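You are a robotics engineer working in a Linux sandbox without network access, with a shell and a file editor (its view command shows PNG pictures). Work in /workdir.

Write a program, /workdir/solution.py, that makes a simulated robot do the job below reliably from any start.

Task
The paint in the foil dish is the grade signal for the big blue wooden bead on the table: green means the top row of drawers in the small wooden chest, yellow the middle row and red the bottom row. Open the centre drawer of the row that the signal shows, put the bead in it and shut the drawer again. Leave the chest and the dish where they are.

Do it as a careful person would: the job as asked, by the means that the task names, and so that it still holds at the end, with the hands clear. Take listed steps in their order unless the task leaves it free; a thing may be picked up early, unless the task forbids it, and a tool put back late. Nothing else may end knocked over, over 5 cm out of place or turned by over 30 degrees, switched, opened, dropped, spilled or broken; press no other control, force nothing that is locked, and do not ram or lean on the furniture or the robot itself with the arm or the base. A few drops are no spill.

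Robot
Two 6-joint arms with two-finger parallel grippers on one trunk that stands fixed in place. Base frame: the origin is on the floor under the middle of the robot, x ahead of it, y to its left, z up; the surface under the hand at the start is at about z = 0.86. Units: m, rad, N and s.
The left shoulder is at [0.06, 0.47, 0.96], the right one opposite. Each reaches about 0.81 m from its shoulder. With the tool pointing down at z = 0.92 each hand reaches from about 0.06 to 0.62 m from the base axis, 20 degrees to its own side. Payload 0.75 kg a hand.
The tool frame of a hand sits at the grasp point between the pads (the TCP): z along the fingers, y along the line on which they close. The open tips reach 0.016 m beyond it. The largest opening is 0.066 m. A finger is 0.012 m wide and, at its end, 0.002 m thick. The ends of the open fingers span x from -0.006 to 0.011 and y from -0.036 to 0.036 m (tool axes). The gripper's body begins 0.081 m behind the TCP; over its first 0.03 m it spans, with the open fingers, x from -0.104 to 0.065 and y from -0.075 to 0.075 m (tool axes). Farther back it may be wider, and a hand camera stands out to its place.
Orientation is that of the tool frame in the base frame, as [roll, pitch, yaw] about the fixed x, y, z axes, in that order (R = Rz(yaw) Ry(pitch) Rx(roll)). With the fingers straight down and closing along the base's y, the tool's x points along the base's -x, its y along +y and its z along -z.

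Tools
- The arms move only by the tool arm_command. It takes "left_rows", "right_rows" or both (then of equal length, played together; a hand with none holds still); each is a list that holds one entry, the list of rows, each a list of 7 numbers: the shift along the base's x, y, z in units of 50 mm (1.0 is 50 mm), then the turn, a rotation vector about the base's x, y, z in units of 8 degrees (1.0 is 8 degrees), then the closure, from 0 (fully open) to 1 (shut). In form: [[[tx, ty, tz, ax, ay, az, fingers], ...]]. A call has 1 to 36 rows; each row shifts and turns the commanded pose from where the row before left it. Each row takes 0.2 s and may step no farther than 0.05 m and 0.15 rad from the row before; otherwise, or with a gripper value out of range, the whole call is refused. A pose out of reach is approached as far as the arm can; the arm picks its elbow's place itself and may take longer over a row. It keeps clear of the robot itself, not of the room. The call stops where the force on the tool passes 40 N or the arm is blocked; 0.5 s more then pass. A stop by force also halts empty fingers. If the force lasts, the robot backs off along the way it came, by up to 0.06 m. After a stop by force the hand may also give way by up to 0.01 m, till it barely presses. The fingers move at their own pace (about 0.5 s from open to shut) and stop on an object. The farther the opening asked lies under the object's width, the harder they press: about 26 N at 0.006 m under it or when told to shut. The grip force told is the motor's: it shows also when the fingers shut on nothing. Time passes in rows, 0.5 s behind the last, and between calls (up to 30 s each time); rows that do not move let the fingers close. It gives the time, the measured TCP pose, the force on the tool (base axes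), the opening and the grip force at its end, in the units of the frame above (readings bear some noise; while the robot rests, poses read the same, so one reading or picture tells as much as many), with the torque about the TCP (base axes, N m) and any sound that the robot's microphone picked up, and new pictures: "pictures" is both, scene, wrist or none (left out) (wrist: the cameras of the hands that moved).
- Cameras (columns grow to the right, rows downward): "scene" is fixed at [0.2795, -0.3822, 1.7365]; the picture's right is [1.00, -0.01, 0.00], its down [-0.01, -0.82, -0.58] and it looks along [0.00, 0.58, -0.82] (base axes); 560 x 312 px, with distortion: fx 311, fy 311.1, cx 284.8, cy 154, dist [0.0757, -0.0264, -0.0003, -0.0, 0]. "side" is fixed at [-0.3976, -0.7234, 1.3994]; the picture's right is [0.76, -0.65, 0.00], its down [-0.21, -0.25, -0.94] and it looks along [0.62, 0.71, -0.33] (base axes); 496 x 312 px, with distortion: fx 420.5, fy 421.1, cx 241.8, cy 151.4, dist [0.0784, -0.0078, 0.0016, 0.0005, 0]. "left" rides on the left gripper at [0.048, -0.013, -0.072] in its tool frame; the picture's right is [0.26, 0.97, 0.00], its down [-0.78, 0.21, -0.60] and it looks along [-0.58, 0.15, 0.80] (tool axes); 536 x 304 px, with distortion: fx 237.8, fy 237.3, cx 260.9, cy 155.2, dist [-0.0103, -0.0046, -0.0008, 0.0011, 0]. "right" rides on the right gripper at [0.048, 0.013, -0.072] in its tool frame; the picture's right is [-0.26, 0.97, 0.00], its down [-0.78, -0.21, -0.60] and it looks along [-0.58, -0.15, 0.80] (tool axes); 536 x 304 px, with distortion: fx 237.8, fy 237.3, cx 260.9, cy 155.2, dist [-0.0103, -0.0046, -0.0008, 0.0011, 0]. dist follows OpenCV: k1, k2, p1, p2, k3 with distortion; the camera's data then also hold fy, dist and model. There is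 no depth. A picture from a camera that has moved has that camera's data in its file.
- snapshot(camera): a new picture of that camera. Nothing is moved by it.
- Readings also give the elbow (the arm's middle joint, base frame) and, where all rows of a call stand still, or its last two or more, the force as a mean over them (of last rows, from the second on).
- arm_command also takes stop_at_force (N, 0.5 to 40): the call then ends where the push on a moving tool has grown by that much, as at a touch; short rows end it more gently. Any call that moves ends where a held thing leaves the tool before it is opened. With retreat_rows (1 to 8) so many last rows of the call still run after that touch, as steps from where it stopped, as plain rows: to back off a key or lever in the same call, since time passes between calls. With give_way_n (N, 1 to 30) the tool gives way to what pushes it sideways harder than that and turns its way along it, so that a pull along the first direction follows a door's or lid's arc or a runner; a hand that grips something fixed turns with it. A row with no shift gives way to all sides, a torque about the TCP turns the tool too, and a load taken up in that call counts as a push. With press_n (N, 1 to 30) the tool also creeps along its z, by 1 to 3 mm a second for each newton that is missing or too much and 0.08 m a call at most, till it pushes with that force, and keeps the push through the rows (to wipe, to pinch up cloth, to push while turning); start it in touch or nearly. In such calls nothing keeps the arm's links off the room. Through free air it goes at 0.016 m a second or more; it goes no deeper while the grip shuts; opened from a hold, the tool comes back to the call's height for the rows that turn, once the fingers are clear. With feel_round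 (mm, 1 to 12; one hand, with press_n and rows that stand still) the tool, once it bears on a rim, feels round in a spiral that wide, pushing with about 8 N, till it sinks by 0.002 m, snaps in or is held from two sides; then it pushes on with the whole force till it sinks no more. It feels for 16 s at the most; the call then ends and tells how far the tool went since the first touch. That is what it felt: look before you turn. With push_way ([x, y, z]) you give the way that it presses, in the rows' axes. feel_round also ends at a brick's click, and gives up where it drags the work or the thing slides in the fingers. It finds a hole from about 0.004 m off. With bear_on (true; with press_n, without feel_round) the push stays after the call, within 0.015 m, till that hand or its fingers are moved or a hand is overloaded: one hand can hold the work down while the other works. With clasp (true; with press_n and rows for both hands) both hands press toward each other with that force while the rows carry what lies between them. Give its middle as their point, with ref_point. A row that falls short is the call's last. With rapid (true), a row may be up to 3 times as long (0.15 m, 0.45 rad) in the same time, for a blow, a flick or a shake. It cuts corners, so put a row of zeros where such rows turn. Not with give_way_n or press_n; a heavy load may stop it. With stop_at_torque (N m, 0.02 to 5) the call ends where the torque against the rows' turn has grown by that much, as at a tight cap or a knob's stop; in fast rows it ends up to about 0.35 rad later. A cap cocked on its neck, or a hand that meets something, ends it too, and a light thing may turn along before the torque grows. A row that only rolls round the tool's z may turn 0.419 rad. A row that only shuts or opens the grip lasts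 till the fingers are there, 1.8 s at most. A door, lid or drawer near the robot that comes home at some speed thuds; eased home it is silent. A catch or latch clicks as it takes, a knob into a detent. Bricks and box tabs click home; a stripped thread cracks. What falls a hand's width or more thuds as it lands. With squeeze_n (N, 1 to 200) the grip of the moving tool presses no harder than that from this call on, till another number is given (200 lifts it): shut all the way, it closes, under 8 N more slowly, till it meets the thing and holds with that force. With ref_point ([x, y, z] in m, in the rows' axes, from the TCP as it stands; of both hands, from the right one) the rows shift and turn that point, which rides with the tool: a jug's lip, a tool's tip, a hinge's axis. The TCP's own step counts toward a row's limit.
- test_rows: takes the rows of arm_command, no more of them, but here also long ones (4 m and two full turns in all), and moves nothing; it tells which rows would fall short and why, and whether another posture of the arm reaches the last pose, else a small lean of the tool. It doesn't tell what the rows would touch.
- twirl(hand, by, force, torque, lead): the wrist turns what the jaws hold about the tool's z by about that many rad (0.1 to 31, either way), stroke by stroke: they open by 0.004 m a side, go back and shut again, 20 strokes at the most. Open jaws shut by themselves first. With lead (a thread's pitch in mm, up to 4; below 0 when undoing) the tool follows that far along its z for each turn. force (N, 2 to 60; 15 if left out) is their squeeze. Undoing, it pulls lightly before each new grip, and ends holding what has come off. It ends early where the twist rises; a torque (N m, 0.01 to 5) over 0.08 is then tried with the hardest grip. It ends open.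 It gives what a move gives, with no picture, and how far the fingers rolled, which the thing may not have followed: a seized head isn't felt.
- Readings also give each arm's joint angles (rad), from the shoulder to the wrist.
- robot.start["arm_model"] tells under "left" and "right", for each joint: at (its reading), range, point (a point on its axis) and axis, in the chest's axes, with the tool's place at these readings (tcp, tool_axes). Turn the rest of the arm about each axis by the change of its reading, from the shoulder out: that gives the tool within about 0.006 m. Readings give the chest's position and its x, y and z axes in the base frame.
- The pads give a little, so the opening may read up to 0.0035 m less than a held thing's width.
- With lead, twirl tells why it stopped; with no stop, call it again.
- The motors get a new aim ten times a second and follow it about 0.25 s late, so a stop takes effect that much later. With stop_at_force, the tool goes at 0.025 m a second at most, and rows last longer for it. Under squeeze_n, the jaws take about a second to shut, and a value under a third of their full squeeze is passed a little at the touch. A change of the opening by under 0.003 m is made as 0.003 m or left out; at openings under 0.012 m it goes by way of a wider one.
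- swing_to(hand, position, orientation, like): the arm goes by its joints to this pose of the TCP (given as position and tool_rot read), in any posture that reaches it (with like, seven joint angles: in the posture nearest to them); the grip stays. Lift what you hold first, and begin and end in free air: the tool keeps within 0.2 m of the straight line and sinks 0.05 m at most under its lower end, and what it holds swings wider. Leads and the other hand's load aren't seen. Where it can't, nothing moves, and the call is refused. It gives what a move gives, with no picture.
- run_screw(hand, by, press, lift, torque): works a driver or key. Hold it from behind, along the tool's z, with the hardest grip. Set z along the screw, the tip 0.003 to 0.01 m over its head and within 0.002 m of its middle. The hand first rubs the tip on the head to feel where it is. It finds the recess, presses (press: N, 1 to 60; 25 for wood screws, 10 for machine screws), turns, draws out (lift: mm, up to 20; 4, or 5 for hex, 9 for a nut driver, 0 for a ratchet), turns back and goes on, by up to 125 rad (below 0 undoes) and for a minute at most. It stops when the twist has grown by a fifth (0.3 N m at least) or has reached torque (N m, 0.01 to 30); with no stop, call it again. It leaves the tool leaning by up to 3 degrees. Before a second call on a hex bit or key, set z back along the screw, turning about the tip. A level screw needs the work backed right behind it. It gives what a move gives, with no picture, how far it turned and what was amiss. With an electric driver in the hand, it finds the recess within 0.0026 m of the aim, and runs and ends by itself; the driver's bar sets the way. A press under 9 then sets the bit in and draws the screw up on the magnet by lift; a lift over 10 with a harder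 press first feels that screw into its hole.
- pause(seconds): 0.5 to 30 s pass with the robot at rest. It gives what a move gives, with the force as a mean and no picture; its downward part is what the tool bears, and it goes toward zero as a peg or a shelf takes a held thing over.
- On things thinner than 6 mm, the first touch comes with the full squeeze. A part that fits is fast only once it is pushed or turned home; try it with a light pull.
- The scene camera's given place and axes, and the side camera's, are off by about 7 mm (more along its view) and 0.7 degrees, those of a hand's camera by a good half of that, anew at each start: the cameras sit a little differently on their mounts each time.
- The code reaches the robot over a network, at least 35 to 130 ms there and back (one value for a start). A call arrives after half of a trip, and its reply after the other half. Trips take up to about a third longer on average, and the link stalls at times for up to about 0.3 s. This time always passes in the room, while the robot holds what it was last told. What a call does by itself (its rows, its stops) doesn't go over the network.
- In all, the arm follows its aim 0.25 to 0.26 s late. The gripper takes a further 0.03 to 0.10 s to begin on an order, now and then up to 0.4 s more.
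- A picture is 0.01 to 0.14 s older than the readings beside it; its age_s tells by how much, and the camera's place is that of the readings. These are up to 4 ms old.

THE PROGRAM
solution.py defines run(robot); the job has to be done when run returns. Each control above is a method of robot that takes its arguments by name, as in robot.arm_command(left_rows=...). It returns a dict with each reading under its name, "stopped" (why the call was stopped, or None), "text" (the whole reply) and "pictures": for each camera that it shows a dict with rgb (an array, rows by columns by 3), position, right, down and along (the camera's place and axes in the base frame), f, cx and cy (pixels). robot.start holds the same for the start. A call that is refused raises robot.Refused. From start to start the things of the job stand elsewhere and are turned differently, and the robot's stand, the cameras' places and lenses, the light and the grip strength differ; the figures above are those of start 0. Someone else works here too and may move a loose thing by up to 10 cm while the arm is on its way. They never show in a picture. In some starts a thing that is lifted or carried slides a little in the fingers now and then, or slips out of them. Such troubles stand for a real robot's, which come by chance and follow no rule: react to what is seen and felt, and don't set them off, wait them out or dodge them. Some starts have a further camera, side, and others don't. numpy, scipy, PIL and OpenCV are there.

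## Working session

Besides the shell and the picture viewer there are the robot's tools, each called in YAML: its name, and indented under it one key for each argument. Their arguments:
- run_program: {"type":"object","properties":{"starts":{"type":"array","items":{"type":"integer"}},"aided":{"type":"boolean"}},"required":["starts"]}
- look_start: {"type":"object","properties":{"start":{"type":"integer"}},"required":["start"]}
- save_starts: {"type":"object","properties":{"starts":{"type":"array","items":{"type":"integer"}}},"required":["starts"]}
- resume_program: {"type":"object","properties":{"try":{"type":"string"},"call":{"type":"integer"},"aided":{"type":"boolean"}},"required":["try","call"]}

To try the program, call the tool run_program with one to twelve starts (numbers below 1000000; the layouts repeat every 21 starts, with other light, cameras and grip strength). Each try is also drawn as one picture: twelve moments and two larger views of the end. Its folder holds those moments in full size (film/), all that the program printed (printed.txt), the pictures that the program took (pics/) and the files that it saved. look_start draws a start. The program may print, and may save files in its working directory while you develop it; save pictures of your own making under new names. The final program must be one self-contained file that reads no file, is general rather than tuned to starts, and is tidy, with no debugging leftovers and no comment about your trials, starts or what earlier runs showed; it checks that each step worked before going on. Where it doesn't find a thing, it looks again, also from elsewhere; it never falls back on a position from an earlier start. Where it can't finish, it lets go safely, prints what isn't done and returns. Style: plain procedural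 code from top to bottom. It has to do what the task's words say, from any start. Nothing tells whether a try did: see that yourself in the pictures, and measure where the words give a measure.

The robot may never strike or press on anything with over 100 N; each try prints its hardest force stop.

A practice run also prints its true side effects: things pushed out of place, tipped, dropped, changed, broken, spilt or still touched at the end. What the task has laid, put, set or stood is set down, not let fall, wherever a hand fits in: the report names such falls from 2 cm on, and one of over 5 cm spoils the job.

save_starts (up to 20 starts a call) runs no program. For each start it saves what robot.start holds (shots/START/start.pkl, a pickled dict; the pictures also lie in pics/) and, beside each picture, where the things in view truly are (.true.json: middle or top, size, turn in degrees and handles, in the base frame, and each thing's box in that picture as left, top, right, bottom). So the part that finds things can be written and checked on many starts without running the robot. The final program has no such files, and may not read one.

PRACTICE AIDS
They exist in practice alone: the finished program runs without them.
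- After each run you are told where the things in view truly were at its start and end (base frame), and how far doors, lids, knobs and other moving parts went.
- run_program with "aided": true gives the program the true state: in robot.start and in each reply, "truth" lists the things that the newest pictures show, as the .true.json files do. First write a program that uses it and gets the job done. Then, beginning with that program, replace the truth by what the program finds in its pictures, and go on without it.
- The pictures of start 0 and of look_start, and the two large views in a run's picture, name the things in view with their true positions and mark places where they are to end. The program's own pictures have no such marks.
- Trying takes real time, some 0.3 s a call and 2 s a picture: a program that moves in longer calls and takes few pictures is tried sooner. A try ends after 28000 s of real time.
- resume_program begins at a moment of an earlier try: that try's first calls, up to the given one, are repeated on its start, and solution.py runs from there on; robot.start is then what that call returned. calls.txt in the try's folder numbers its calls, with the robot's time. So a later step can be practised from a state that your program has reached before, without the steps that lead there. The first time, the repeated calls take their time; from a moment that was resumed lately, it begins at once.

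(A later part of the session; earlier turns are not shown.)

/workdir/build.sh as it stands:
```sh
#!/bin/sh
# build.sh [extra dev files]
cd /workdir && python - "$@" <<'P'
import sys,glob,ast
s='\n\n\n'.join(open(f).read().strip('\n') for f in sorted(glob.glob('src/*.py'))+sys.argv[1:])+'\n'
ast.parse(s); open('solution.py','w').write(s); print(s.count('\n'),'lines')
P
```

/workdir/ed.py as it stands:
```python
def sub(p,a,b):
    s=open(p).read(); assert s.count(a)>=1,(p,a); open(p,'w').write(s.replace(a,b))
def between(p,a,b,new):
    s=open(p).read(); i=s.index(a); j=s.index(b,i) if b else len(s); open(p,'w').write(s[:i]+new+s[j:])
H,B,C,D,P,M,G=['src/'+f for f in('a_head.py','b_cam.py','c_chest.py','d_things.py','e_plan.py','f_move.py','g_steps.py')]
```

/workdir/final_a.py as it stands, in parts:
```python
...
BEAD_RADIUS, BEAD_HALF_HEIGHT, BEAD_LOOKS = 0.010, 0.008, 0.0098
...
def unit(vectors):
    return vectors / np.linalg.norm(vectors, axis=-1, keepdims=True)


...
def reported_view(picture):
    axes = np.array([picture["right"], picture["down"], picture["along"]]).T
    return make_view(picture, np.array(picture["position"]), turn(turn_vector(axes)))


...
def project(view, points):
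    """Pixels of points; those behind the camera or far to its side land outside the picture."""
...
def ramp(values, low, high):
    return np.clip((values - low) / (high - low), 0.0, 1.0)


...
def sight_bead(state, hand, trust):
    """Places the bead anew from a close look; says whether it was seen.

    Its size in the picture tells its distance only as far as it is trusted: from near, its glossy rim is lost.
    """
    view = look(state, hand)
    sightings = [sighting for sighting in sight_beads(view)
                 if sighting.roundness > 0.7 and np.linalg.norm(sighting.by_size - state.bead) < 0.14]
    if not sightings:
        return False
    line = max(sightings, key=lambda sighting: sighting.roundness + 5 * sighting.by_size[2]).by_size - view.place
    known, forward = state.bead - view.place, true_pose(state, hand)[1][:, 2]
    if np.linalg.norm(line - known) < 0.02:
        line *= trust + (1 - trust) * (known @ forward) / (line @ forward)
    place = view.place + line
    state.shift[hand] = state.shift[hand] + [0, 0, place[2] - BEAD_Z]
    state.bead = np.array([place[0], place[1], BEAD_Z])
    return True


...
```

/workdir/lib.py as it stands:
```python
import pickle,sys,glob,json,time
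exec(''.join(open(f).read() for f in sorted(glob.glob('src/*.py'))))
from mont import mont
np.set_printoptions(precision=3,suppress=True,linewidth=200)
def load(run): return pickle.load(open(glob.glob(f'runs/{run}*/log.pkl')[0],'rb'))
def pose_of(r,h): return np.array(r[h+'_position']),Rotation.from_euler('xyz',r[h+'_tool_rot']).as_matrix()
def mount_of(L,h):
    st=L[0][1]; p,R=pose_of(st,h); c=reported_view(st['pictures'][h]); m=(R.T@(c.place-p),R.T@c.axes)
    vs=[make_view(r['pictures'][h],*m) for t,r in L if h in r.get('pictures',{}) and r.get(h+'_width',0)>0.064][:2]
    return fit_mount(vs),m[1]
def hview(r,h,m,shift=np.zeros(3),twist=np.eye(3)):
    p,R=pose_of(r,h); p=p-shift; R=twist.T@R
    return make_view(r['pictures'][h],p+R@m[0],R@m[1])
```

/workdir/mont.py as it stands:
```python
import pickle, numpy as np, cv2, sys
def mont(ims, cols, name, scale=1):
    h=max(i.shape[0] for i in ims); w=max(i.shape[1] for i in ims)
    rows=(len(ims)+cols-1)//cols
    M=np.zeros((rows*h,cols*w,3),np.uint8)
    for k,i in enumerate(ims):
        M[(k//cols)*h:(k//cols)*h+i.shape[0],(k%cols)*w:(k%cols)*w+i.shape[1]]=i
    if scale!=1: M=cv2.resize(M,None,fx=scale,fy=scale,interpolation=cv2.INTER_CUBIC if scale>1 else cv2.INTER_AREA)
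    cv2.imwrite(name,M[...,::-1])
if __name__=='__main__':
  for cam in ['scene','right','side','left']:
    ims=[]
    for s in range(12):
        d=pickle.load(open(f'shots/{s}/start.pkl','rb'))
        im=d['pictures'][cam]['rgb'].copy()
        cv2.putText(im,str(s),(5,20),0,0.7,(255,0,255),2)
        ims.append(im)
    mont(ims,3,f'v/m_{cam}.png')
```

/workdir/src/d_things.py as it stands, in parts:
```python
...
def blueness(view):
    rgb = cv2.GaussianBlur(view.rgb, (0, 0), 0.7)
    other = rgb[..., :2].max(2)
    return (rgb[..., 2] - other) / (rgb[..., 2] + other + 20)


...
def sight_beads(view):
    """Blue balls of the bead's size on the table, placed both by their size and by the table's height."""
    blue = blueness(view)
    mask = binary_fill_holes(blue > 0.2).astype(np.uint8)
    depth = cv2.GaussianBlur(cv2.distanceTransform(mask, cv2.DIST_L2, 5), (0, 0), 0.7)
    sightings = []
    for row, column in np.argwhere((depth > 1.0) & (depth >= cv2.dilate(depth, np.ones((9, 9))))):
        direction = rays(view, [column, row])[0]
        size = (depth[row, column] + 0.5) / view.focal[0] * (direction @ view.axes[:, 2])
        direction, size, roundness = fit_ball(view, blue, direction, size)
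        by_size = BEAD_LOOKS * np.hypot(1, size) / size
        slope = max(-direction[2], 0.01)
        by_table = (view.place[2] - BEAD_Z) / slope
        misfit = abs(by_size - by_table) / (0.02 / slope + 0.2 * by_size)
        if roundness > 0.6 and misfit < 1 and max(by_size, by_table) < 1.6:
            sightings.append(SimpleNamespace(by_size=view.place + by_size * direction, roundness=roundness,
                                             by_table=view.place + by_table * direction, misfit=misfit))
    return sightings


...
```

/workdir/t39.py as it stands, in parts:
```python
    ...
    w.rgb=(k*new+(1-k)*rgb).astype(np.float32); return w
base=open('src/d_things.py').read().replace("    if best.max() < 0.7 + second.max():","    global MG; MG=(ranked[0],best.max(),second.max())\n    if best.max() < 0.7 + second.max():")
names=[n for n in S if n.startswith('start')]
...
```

View /workdir/v/t40.png

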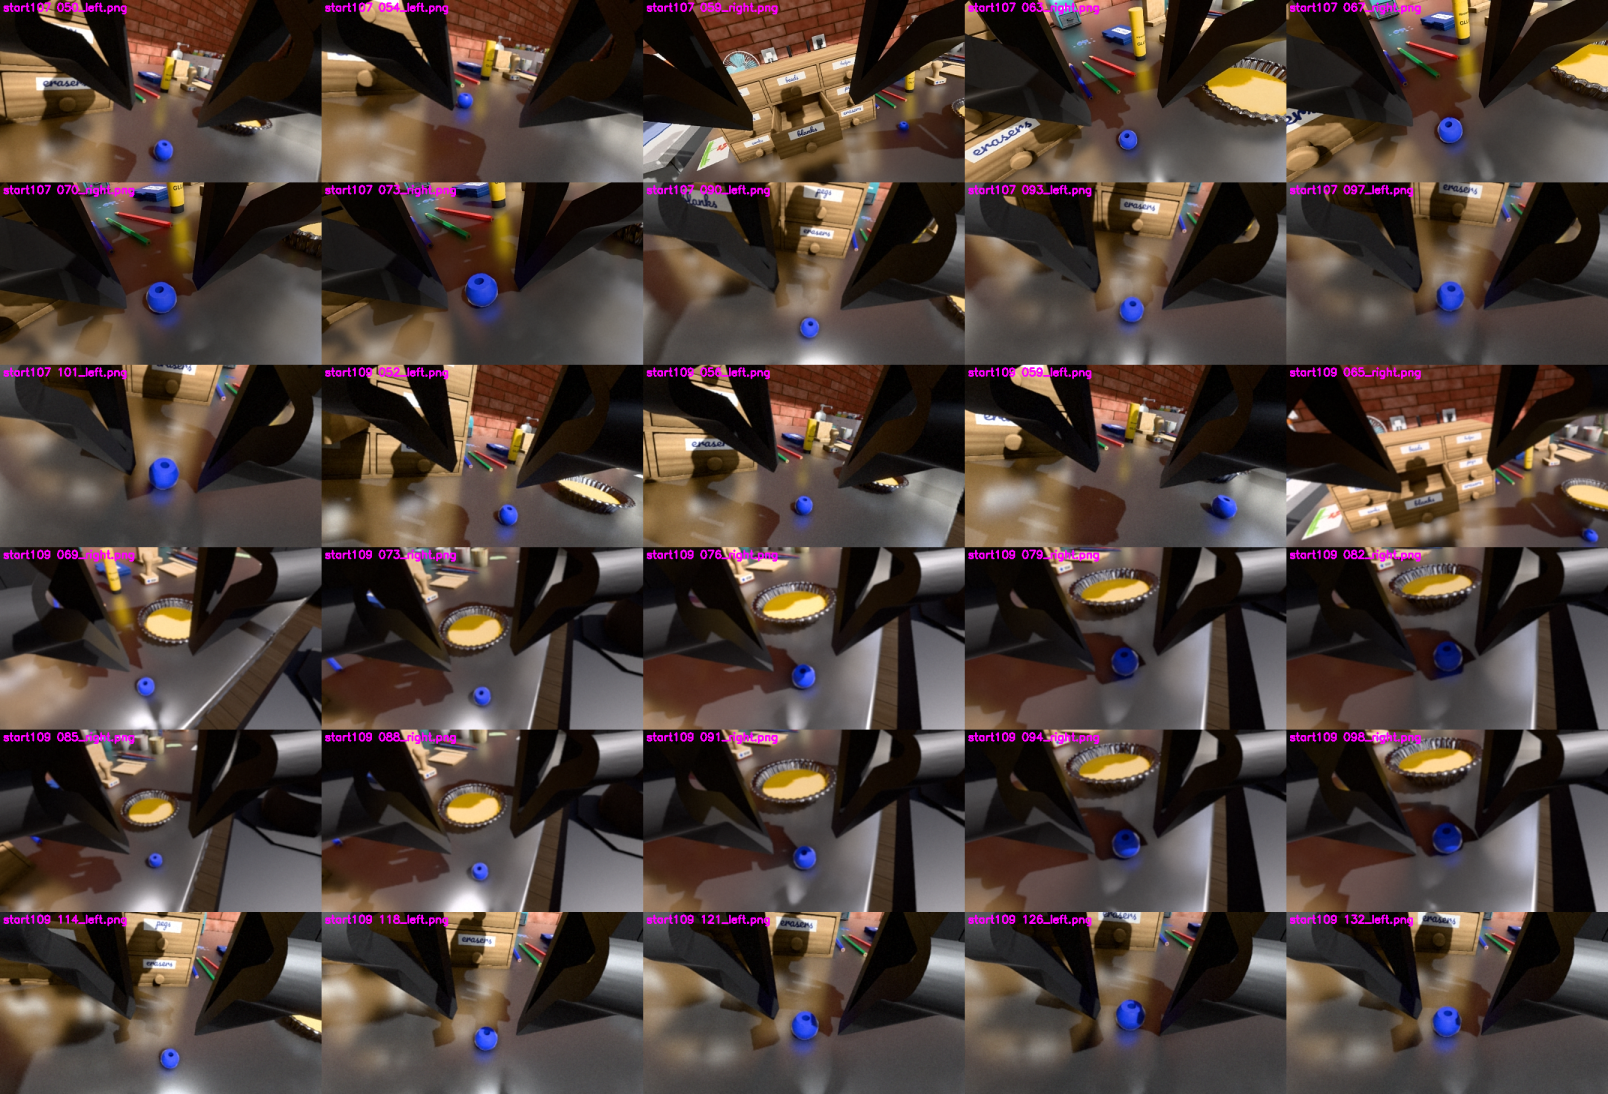

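```bash
cd /workdir; cat runs/021_start109/pics/082_right.json | head -c 500; echo; cat > t41.py <<'E'
from lib import *
from PIL import Image
exec(open('src/d_things.py').read().replace('roundness > 0.6 and misfit < 1','roundness > 0.2 and misfit < 3'))
ims=[]
for f in sys.argv[1:]:
    j=json.load(open(f.replace('.png','.json'))); j['rgb']=np.array(Image.open(f).convert('RGB')); v=reported_view(j)
    S=[s for s in sight_beads(v) if np.linalg.norm(s.by_size-v.place)<0.25]
    print(f,[(round(s.roundness,2),round(s.misfit,2),(s.by_size*1000).round(1)) for s in S])
    s=max(S,key=lambda s:s.roundness+5*s.by_size[2]); c=project(v,s.by_size); d=unit(s.by_size-v.place); a=unit(np.cross(d,[0,0,1.])); b=np.cross(d,a); t=np.linspace(0,2*np.pi,37)
    ring=project(v,s.by_size+BEAD_LOOKS*(np.outer(np.cos(t),a)+np.outer(np.sin(t),b))); x0,y0=(c-45).astype(int)
    for src in (j['rgb'],np.dstack([(ramp(blueness(v),0,0.6)*255).astype(np.uint8)]*3)):
        im=cv2.resize(cv2.copyMakeBorder(src,50,50,50,50,0)[y0+50:y0+140,x0+50:x0+140],None,fx=3,fy=3)
        for q in ring: cv2.circle(im,tuple(((q-[x0,y0]+0.5)*3).astype(int).tolist()),1,(255,255,0),-1)
        ims.append(im[::-1,::-1].copy())
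mont(ims[::2]+ims[1::2],len(ims)//2,'v/t41.png')
E
python t41.py runs/021_start109/pics/{076,079,082,094,098}_right.png
```

```text
{"position": [0.2439, -0.1691, 0.9435], "right": [0.8798, 0.4633, 0.1057], "down": [0.2389, -0.6235, 0.7444], "along": [0.4109, -0.6298, -0.6592], "f": 237.8, "cx": 260.9, "cy": 155.2, "fy": 237.3, "dist": [-0.0103, -0.0046, -0.0008, 0.0011, 0], "model": "radial", "age_s": 0.025}
runs/021_start109/pics/076_right.png [(np.float64(0.85), np.float64(0.0), array([ 285.3, -222.6,  868.1]))]
runs/021_start109/pics/079_right.png [(np.float64(0.72), np.float64(0.08), array([ 286.6, -224.4,  865.1]))]
runs/021_start109/pics/082_right.png [(np.float64(0.71), np.float64(0.06), array([ 285.4, -224.4,  865.7]))]
runs/021_start109/pics/094_right.png [(np.float64(0.78), np.float64(0.01), array([ 284.4, -223.4,  867.8]))]
runs/021_start109/pics/098_right.png [(np.float64(0.85), np.float64(0.09), array([ 282. , -220.7,  871.1]))]
```

View /workdir/v/t41.png

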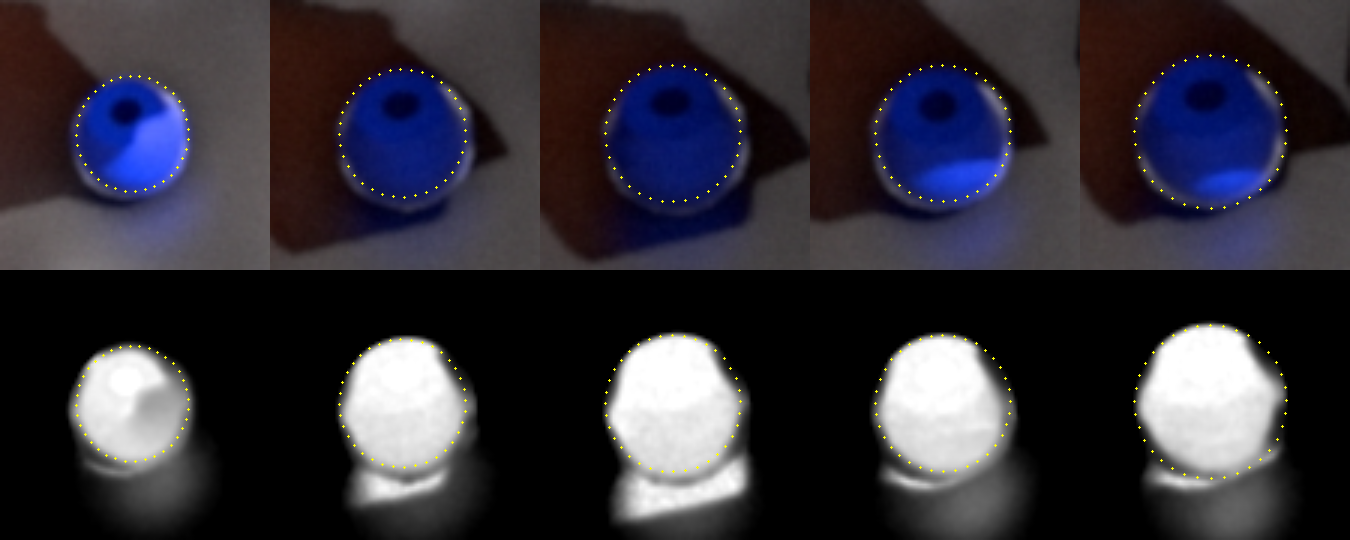

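```bash
cd /workdir; python - <<'E'
from ed import *
sub(D,'roundness > 0.6 and misfit < 1','roundness > 0.55 and misfit < 1')
sub(G,'''                 if sighting.roundness > 0.7 and np.linalg.norm(sighting.by_size - state.bead) < 0.14]''',
'''                 if np.linalg.norm(sighting.by_size - state.bead) < (0.14 if sighting.roundness > 0.7 else 0.012)]''')
E
./build.sh; awk 'length>120' solution.py; diff final_a.py solution.py; cp solution.py final_b.py; md5sum solution.py
```

```text
1265 lines
452c452
<         if roundness > 0.6 and misfit < 1 and max(by_size, by_table) < 1.6:
---
>         if roundness > 0.55 and misfit < 1 and max(by_size, by_table) < 1.6:
1048c1048
<                  if sighting.roundness > 0.7 and np.linalg.norm(sighting.by_size - state.bead) < 0.14]
---
>                  if np.linalg.norm(sighting.by_size - state.bead) < (0.14 if sighting.roundness > 0.7 else 0.012)]
e8e758d6be0285c737e8d86c429f5997  solution.py
```

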